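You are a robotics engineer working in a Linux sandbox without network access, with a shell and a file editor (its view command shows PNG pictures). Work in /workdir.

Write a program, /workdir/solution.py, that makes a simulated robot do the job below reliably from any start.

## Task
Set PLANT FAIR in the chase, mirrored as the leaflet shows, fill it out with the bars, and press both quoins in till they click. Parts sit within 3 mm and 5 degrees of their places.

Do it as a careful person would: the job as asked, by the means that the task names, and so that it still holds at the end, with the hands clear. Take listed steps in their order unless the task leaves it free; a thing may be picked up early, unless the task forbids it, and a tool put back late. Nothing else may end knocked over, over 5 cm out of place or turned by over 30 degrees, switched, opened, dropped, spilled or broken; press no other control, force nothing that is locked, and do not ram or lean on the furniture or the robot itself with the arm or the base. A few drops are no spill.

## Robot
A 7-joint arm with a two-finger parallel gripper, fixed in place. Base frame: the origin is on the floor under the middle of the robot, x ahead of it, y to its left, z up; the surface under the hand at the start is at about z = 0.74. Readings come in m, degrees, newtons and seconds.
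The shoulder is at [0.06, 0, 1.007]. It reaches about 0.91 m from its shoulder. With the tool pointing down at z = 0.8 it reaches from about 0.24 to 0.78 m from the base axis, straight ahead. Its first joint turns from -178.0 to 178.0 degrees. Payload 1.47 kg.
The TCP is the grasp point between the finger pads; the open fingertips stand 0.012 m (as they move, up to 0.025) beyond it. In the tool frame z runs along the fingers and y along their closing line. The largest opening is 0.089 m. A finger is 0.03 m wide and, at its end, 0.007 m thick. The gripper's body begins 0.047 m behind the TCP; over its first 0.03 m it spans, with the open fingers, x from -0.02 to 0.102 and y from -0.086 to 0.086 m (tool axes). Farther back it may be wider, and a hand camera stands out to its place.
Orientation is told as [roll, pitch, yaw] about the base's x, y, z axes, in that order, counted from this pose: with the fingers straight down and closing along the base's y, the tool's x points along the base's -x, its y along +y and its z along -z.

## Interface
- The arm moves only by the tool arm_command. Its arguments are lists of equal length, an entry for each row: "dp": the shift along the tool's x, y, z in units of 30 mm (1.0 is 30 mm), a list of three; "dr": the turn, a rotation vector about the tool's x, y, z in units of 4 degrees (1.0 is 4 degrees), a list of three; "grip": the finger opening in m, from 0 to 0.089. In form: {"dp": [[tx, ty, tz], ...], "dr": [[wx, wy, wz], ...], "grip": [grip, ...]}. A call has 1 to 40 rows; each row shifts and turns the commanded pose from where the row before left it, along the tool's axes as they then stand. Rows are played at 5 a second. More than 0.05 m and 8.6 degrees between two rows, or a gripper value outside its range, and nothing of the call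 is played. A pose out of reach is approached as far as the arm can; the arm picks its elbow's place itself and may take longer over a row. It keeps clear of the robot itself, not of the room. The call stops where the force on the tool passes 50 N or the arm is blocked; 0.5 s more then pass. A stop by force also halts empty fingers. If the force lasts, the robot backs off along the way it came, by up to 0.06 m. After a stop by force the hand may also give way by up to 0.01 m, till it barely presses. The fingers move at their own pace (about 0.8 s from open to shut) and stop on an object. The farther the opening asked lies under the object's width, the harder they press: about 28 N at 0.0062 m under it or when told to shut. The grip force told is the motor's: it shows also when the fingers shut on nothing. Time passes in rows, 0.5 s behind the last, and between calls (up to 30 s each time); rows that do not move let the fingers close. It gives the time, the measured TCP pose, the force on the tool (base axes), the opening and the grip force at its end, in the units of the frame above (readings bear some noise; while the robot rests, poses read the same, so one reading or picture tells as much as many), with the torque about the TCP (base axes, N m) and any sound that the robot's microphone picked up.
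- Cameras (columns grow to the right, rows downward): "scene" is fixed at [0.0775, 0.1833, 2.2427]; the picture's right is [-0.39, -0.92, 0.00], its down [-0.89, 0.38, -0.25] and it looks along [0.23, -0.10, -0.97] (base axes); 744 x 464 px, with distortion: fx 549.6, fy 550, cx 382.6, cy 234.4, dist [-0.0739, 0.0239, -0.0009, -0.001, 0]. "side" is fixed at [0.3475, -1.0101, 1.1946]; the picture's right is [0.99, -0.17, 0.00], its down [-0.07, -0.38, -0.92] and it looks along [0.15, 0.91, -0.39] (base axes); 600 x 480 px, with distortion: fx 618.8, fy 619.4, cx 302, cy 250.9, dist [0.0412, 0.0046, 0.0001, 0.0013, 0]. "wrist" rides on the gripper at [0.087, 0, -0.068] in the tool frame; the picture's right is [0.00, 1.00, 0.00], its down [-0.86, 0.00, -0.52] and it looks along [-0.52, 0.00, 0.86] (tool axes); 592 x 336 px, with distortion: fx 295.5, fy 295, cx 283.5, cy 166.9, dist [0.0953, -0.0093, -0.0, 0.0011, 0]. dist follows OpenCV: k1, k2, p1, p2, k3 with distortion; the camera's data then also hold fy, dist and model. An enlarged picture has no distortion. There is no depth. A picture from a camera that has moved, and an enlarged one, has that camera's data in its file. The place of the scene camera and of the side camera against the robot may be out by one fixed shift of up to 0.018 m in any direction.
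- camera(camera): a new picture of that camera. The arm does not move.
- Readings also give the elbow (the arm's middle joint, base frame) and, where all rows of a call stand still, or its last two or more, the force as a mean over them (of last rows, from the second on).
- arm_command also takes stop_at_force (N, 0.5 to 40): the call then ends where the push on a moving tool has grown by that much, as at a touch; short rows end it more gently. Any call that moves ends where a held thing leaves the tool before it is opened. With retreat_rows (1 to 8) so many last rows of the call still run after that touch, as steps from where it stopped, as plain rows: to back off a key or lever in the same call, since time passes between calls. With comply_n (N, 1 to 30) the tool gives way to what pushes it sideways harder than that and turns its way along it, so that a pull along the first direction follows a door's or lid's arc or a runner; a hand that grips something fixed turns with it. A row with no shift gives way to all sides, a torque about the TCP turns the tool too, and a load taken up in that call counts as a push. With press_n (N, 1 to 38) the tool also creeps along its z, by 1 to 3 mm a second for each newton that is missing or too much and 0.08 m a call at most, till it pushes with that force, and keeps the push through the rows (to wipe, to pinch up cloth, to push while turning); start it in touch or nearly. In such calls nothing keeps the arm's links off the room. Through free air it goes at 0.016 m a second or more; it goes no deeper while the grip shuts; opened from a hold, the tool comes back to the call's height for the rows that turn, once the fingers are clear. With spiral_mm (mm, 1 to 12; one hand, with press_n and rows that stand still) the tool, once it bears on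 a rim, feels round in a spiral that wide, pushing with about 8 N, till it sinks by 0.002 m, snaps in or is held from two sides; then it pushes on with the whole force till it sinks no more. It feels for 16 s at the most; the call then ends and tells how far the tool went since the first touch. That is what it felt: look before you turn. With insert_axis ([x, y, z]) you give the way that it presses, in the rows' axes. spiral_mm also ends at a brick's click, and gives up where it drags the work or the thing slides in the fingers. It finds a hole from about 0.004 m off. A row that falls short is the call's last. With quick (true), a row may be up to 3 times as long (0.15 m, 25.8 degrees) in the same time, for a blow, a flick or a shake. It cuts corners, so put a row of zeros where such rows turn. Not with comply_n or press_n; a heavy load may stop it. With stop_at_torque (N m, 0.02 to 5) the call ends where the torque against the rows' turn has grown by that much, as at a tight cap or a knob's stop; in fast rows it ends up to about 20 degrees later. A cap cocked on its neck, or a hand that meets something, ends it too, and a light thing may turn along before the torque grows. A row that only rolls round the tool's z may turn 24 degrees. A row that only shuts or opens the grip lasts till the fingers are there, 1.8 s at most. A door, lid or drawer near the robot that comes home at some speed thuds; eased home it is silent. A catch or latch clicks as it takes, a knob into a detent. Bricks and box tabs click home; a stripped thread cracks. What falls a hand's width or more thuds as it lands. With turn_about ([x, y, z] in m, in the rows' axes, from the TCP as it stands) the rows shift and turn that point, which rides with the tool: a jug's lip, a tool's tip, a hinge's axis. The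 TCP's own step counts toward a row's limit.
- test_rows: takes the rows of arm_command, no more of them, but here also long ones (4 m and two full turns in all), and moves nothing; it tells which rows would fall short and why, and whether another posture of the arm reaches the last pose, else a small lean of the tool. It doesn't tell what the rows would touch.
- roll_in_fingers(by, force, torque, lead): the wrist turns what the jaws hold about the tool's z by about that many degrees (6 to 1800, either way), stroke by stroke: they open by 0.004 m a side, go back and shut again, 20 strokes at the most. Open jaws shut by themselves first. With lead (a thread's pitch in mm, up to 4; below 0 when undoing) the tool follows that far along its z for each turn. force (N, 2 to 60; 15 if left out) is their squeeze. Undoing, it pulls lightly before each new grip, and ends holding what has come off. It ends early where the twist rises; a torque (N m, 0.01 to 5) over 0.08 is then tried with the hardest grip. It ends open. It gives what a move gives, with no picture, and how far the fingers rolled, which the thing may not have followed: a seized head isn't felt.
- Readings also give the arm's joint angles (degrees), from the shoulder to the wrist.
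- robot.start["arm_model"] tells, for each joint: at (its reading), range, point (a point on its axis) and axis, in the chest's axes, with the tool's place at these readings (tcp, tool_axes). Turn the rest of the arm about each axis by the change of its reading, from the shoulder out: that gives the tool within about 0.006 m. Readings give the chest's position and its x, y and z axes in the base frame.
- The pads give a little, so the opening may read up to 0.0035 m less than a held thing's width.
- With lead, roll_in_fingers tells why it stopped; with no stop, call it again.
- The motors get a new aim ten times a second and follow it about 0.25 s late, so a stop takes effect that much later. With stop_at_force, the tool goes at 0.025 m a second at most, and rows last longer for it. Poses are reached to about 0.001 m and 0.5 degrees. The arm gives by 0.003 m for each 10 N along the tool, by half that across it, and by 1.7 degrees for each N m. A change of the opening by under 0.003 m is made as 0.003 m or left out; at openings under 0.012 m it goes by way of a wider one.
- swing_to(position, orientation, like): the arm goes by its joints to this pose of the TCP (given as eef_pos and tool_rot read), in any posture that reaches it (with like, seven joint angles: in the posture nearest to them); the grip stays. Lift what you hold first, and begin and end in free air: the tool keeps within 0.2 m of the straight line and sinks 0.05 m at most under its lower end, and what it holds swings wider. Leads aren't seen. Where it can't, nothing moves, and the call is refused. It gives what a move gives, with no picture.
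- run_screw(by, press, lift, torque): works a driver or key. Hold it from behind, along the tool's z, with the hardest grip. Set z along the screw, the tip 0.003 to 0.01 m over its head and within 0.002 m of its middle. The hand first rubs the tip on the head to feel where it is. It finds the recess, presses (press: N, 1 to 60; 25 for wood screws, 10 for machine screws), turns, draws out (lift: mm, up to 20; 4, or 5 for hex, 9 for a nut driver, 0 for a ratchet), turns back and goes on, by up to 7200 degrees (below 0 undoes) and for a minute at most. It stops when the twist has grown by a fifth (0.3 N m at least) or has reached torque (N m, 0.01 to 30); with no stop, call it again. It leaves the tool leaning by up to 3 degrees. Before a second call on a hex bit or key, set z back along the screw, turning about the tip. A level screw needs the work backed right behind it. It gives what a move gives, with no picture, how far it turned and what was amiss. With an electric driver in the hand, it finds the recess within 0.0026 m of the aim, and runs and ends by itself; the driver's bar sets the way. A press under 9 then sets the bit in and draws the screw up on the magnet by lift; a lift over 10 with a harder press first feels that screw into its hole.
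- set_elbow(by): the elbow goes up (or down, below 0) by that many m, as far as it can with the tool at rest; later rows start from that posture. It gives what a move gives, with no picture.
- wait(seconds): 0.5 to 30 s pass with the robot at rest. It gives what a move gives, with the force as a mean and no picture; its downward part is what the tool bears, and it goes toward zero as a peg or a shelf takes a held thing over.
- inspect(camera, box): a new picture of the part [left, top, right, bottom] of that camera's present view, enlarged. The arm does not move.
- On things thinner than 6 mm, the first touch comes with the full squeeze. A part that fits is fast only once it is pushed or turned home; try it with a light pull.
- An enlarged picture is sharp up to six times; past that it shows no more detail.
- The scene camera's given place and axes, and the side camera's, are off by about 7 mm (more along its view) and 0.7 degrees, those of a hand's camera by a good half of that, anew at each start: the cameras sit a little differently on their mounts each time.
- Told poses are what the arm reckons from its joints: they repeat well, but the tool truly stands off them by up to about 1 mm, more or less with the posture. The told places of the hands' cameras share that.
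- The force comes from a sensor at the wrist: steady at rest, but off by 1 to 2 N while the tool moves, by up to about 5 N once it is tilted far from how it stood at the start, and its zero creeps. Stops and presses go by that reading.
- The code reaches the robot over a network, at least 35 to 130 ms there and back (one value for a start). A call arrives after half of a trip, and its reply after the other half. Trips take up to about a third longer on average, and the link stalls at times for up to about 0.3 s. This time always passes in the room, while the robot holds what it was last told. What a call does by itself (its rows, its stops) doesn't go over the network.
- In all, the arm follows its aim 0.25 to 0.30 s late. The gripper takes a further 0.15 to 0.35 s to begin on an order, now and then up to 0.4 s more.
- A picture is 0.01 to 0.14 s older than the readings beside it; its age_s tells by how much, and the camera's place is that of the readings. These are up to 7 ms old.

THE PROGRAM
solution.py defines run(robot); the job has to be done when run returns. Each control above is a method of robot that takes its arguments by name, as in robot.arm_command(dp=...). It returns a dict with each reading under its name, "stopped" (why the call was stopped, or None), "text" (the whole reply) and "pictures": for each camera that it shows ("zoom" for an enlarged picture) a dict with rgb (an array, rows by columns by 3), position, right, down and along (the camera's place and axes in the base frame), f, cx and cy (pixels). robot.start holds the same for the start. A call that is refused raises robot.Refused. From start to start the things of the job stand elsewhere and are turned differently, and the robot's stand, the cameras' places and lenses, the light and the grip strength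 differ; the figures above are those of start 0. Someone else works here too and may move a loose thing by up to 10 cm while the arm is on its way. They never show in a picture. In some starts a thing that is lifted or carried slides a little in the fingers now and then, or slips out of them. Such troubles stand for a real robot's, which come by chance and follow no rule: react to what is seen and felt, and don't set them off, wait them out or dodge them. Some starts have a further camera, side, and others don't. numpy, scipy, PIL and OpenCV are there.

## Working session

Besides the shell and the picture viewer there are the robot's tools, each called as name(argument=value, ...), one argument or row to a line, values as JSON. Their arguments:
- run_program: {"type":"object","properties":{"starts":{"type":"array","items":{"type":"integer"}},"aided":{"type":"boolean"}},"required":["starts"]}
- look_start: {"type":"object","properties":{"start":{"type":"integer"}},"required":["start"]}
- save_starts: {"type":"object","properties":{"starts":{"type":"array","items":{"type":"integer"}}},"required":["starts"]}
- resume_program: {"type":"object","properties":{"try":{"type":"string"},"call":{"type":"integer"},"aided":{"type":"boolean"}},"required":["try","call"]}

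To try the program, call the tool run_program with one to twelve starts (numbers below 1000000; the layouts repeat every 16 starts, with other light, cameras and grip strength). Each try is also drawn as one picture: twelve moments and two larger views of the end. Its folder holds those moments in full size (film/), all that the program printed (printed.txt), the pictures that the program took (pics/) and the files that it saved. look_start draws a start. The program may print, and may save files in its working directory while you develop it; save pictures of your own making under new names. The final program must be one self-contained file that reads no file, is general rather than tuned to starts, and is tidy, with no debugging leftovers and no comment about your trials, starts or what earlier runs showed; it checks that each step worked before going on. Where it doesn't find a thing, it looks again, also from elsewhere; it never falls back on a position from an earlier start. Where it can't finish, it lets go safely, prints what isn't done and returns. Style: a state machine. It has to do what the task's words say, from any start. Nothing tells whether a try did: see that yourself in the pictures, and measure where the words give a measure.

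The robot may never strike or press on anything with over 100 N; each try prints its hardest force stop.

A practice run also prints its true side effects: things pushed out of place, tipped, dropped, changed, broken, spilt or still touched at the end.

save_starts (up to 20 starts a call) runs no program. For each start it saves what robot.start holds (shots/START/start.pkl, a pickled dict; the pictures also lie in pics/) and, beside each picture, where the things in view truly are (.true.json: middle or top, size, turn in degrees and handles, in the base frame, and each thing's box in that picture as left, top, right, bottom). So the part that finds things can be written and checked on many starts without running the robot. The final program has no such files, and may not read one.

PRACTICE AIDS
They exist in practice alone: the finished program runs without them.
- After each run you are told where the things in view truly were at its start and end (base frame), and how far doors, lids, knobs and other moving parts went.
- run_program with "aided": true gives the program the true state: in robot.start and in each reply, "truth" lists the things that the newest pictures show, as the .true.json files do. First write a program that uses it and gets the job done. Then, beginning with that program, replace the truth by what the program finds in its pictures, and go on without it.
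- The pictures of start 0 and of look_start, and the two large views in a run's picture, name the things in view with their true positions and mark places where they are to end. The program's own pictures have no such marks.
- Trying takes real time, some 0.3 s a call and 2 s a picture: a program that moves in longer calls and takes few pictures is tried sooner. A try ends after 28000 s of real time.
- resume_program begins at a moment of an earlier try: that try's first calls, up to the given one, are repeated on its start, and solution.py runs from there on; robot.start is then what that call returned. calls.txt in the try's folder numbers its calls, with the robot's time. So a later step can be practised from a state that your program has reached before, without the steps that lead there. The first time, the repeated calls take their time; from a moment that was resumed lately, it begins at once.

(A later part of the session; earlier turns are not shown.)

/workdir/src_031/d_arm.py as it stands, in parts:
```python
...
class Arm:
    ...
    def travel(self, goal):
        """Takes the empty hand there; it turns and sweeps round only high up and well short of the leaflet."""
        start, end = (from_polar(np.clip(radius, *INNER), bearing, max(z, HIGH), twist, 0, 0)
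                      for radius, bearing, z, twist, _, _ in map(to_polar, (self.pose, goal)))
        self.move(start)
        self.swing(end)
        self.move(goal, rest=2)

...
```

View /workdir/v/ends_032.png

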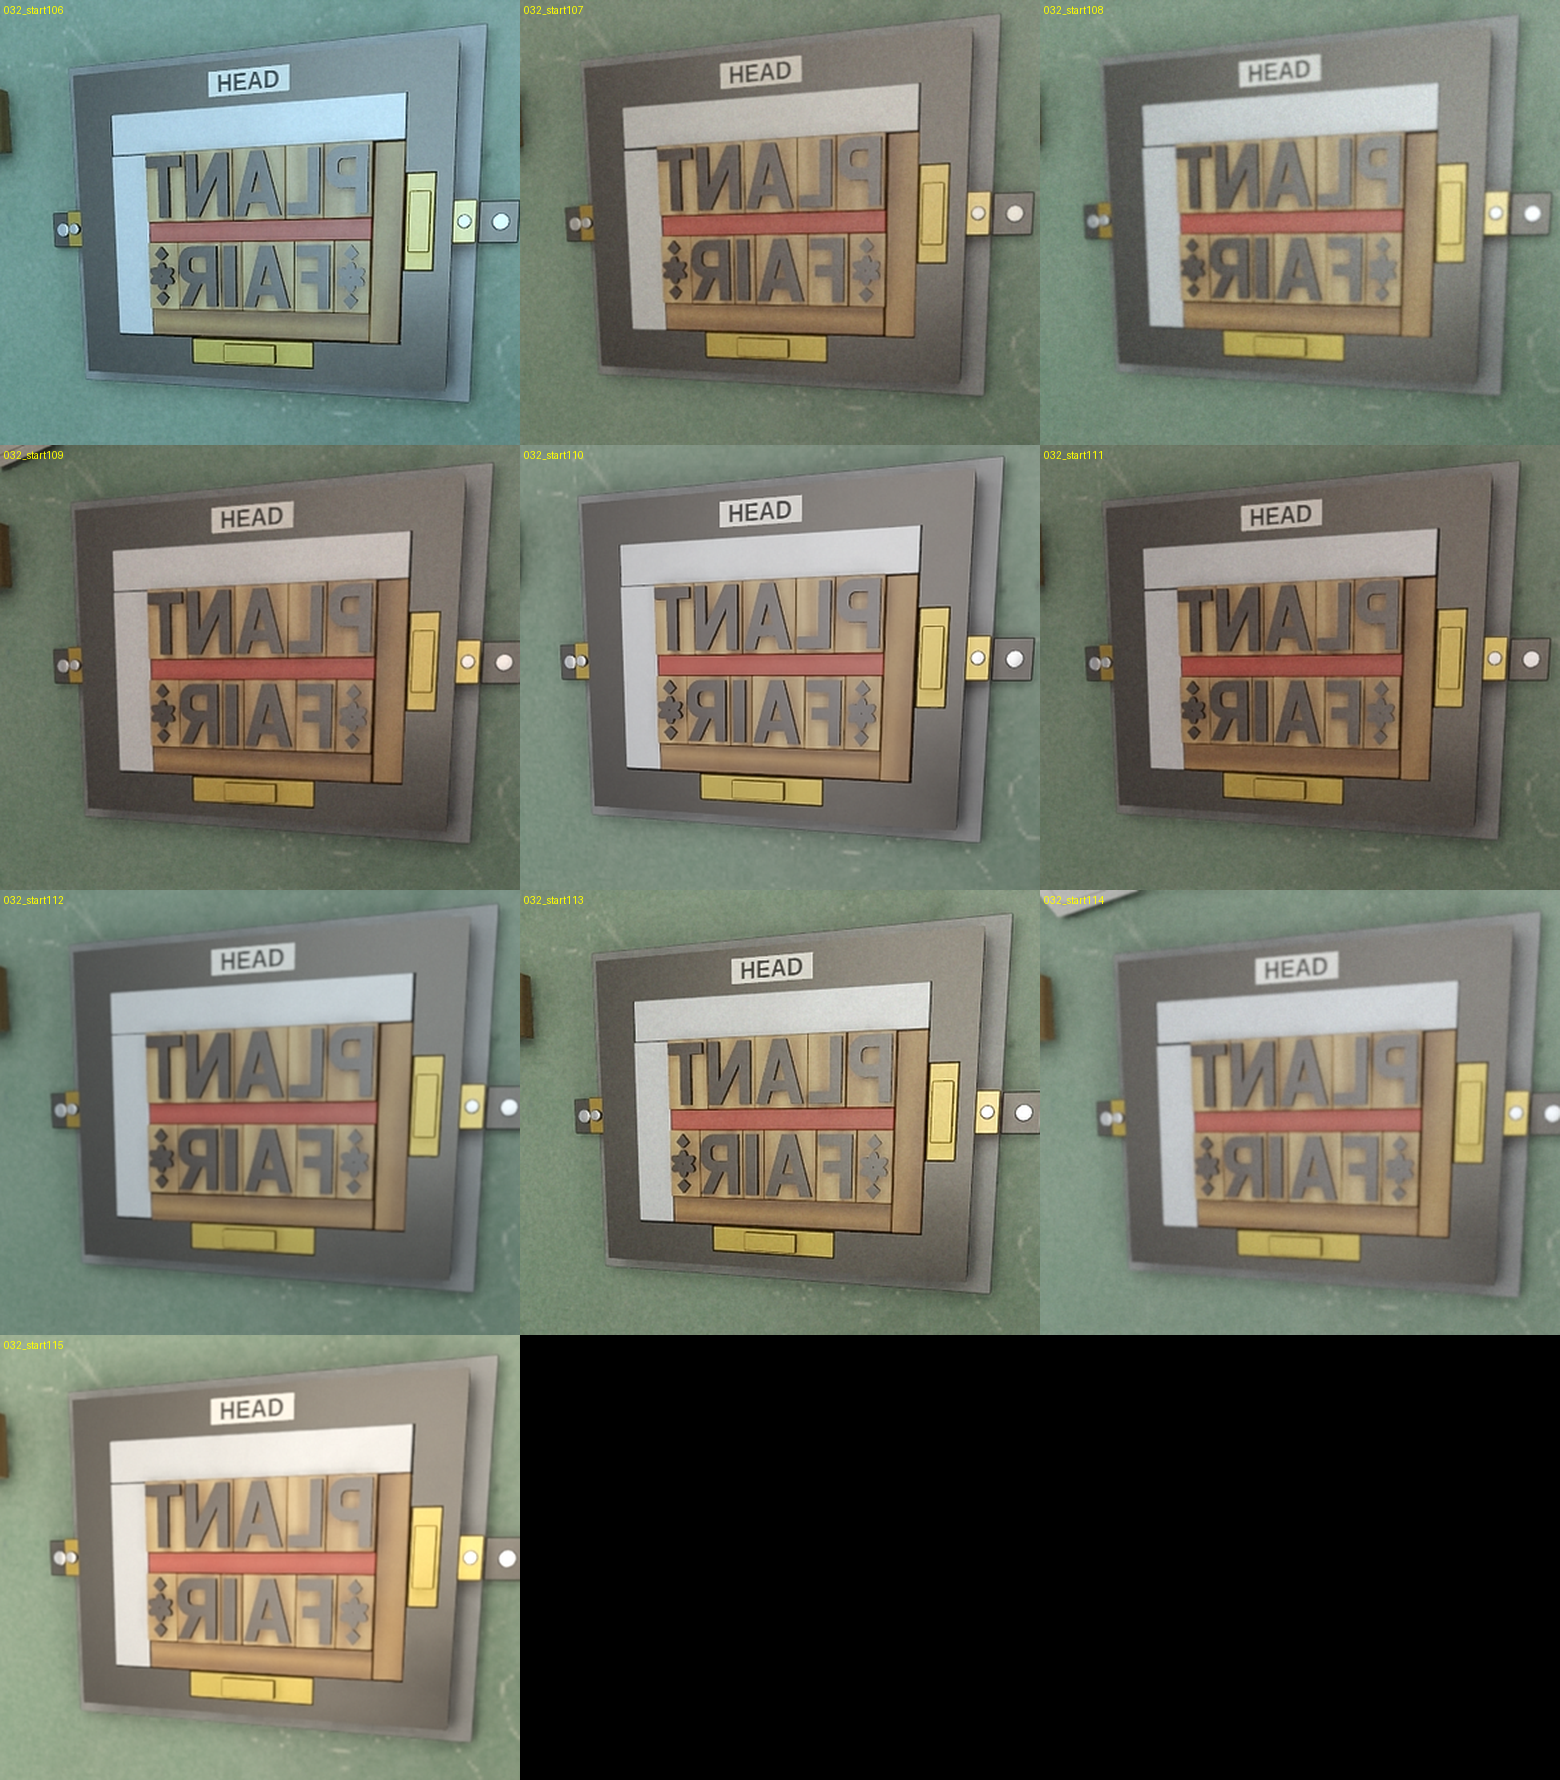

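```bash
cd /workdir && python3 - <<'EOF'
import glob, itertools
# A lock is: swing_to, then [down, feel, k presses, (extra push only if nothing was heard), up, travel], then swing_to.
# So 4 + k arm_commands lie between the two swings; 8 would mean that no click was heard in three presses.
for d in sorted(glob.glob('runs/03[12]_*')):
    kinds = [l.split()[3] for l in open(d + '/calls.txt') if l.split() and l.split()[0].isdigit()]
    groups = [(k, len(list(g))) for k, g in itertools.groupby(kinds)]
    s = ' '.join({'arm_command': f'a{n}', 'swing_to': 'S', 'inspect': 'i'}.get(k, k) for k, n in groups)
    tok = s.split()
    locks = [int(tok[j][1:]) - 4 for j in range(1, len(tok) - 1) if tok[j][0] == 'a' and tok[j-1] == 'S' and tok[j+1] == 'S' and int(tok[j][1:]) >= 5]
    print(d[5:], 'presses in the last two locks:', locks[-2:], '|', ' '.join(tok[-13:]))
EOF
```

```text
031_start100 presses in the last two locks: [4, 2] | S i a1 S a6 S a1 i S i a1 S a1
031_start101 presses in the last two locks: [4, 2] | S i a1 S a6 S a1 i S i a1 S a1
031_start102 presses in the last two locks: [4, 2] | S i a1 S a6 S a1 i S i a1 S a1
031_start103 presses in the last two locks: [4, 3] | S i a1 S a7 S a1 i S i a1 S a1
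031_start104 presses in the last two locks: [4, 2] | S i a1 S a6 S a1 i S i a1 S a1
031_start105 presses in the last two locks: [4, 3] | S i a1 S a7 S a1 i S i a1 S a1
032_start106 presses in the last two locks: [1, 2] | S i a1 S a6 S a1 i S i a1 S a1
032_start107 presses in the last two locks: [4, 2] | S i a1 S a6 S a1 i S i a1 S a1
032_start108 presses in the last two locks: [4, 1] | S i a1 S a5 S a1 i S i a1 S a1
032_start109 presses in the last two locks: [4, 3] | S i a1 S a7 S a1 i S i a1 S a1
032_start110 presses in the last two locks: [4, 2] | S i a1 S a6 S a1 i S i a1 S a1
032_start111 presses in the last two locks: [4, 3] | S i a1 S a7 S a1 i S i a1 S a1
032_start112 presses in the last two locks: [4, 2] | S i a1 S a6 S a1 i S i a1 S a1
032_start113 presses in the last two locks: [4, 1] | S i a1 S a5 S a1 i S i a1 S a1
032_start114 presses in the last two locks: [4, 1] | S i a1 S a5 S a1 i S i a1 S a1
032_start115 presses in the last two locks: [4, 2] | S i a1 S a6 S a1 i S i a1 S a1
```

```bash
cd /workdir && python3 - <<'EOF'
import glob, itertools, re
for d in sorted(glob.glob('runs/03[12]_*')):
    kinds = [l.split()[3] for l in open(d + '/calls.txt') if l.split() and l.split()[0].isdigit()]
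    s = ' '.join({'arm_command': f'a{len(list(g))}', 'swing_to': 'S', 'inspect': 'i'}.get(k, k) for k, g in itertools.groupby(kinds))
    # a lock lies between two looks at the chase: 'i S i' travel(a1 S) a<4+k> S a1 'i S i'
    locks = [int(n) - 4 for n in re.findall(r'(?<=i S i a1 S a)(\d+)(?= S a1 i S i)', s)]
    print(d[5:], 'presses per lock:', locks, '|', ' '.join(s.split()[-52:]) if d.endswith(('100', '106')) else '')
EOF
```

```text
031_start100 presses per lock: [6, 4, 2, 6, 4, 2] | i a1 S a1 i a1 S a9 S a1 i S i a1 S a10 S a1 i S i a1 S a8 S a1 i S i a1 S a3 i a2 i a5 S a1 i S i a1 S a6 S a1 i S i a1 S a1
031_start101 presses per lock: [3, 2, 4, 1, 4, 2] | 
031_start102 presses per lock: [2, 4, 2] | 
031_start103 presses per lock: [4, 1, 3] | 
031_start104 presses per lock: [4, 2, 4, 2] | 
031_start105 presses per lock: [4, 1, 4, 3] | 
032_start106 presses per lock: [1, 2] | S a3 i a2 i a5 S a1 i S i a1 S a5 S a1 i S i a1 S a1 i a8 S a1 i S i a1 S a3 i a2 i a9 S a1 i S i a1 S a6 S a1 i S i a1 S a1
032_start107 presses per lock: [3, 6, 2, 6, 4, 2, 6, 4, 2] | 
032_start108 presses per lock: [6, 2, 4, 1] | 
032_start109 presses per lock: [4, 4, 1, 4, 3] | 
032_start110 presses per lock: [3, 2, 4, 2] | 
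032_start111 presses per lock: [3, 4, 2, 4, 3] | 
032_start112 presses per lock: [4, 2, 4, 2] | 
032_start113 presses per lock: [6, 2, 4, 1] | 
032_start114 presses per lock: [4, 1, 4, 1] | 
032_start115 presses per lock: [1, 4, 2] | 
```

```bash
cd /workdir && python3 - <<'EOF'
import glob, itertools, re
for d in sorted(glob.glob('runs/03[12]_*')):
    kinds = [l.split()[3] for l in open(d + '/calls.txt') if l.split() and l.split()[0].isdigit()]
    s = ' '.join({'arm_command': f'a{len(list(g))}', 'swing_to': 'S', 'inspect': 'i'}.get(k, k) for k, g in itertools.groupby(kinds))
    locks = [int(n) - 4 for n in re.findall(r'i a\d+ i a\d+ S a1 i S i a1 S a(\d+) S a1 i S i', s)]
    print(d[5:], 'presses per lock:', locks)
EOF
md5sum solution.py
```

```text
031_start100 presses per lock: [2, 2]
031_start101 presses per lock: [2, 1, 2]
031_start102 presses per lock: [2, 2]
031_start103 presses per lock: [1, 3]
031_start104 presses per lock: [2, 2]
031_start105 presses per lock: [1, 3]
032_start106 presses per lock: [1, 2]
032_start107 presses per lock: [2, 2]
032_start108 presses per lock: [2, 1]
032_start109 presses per lock: [1, 3]
032_start110 presses per lock: [2, 2]
032_start111 presses per lock: [3, 2, 3]
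032_start112 presses per lock: [2, 2]
032_start113 presses per lock: [2, 1]
032_start114 presses per lock: [1, 1]
032_start115 presses per lock: [1, 2]
948da76b4f0baa0e6bc8ffb62829b941  solution.py
```

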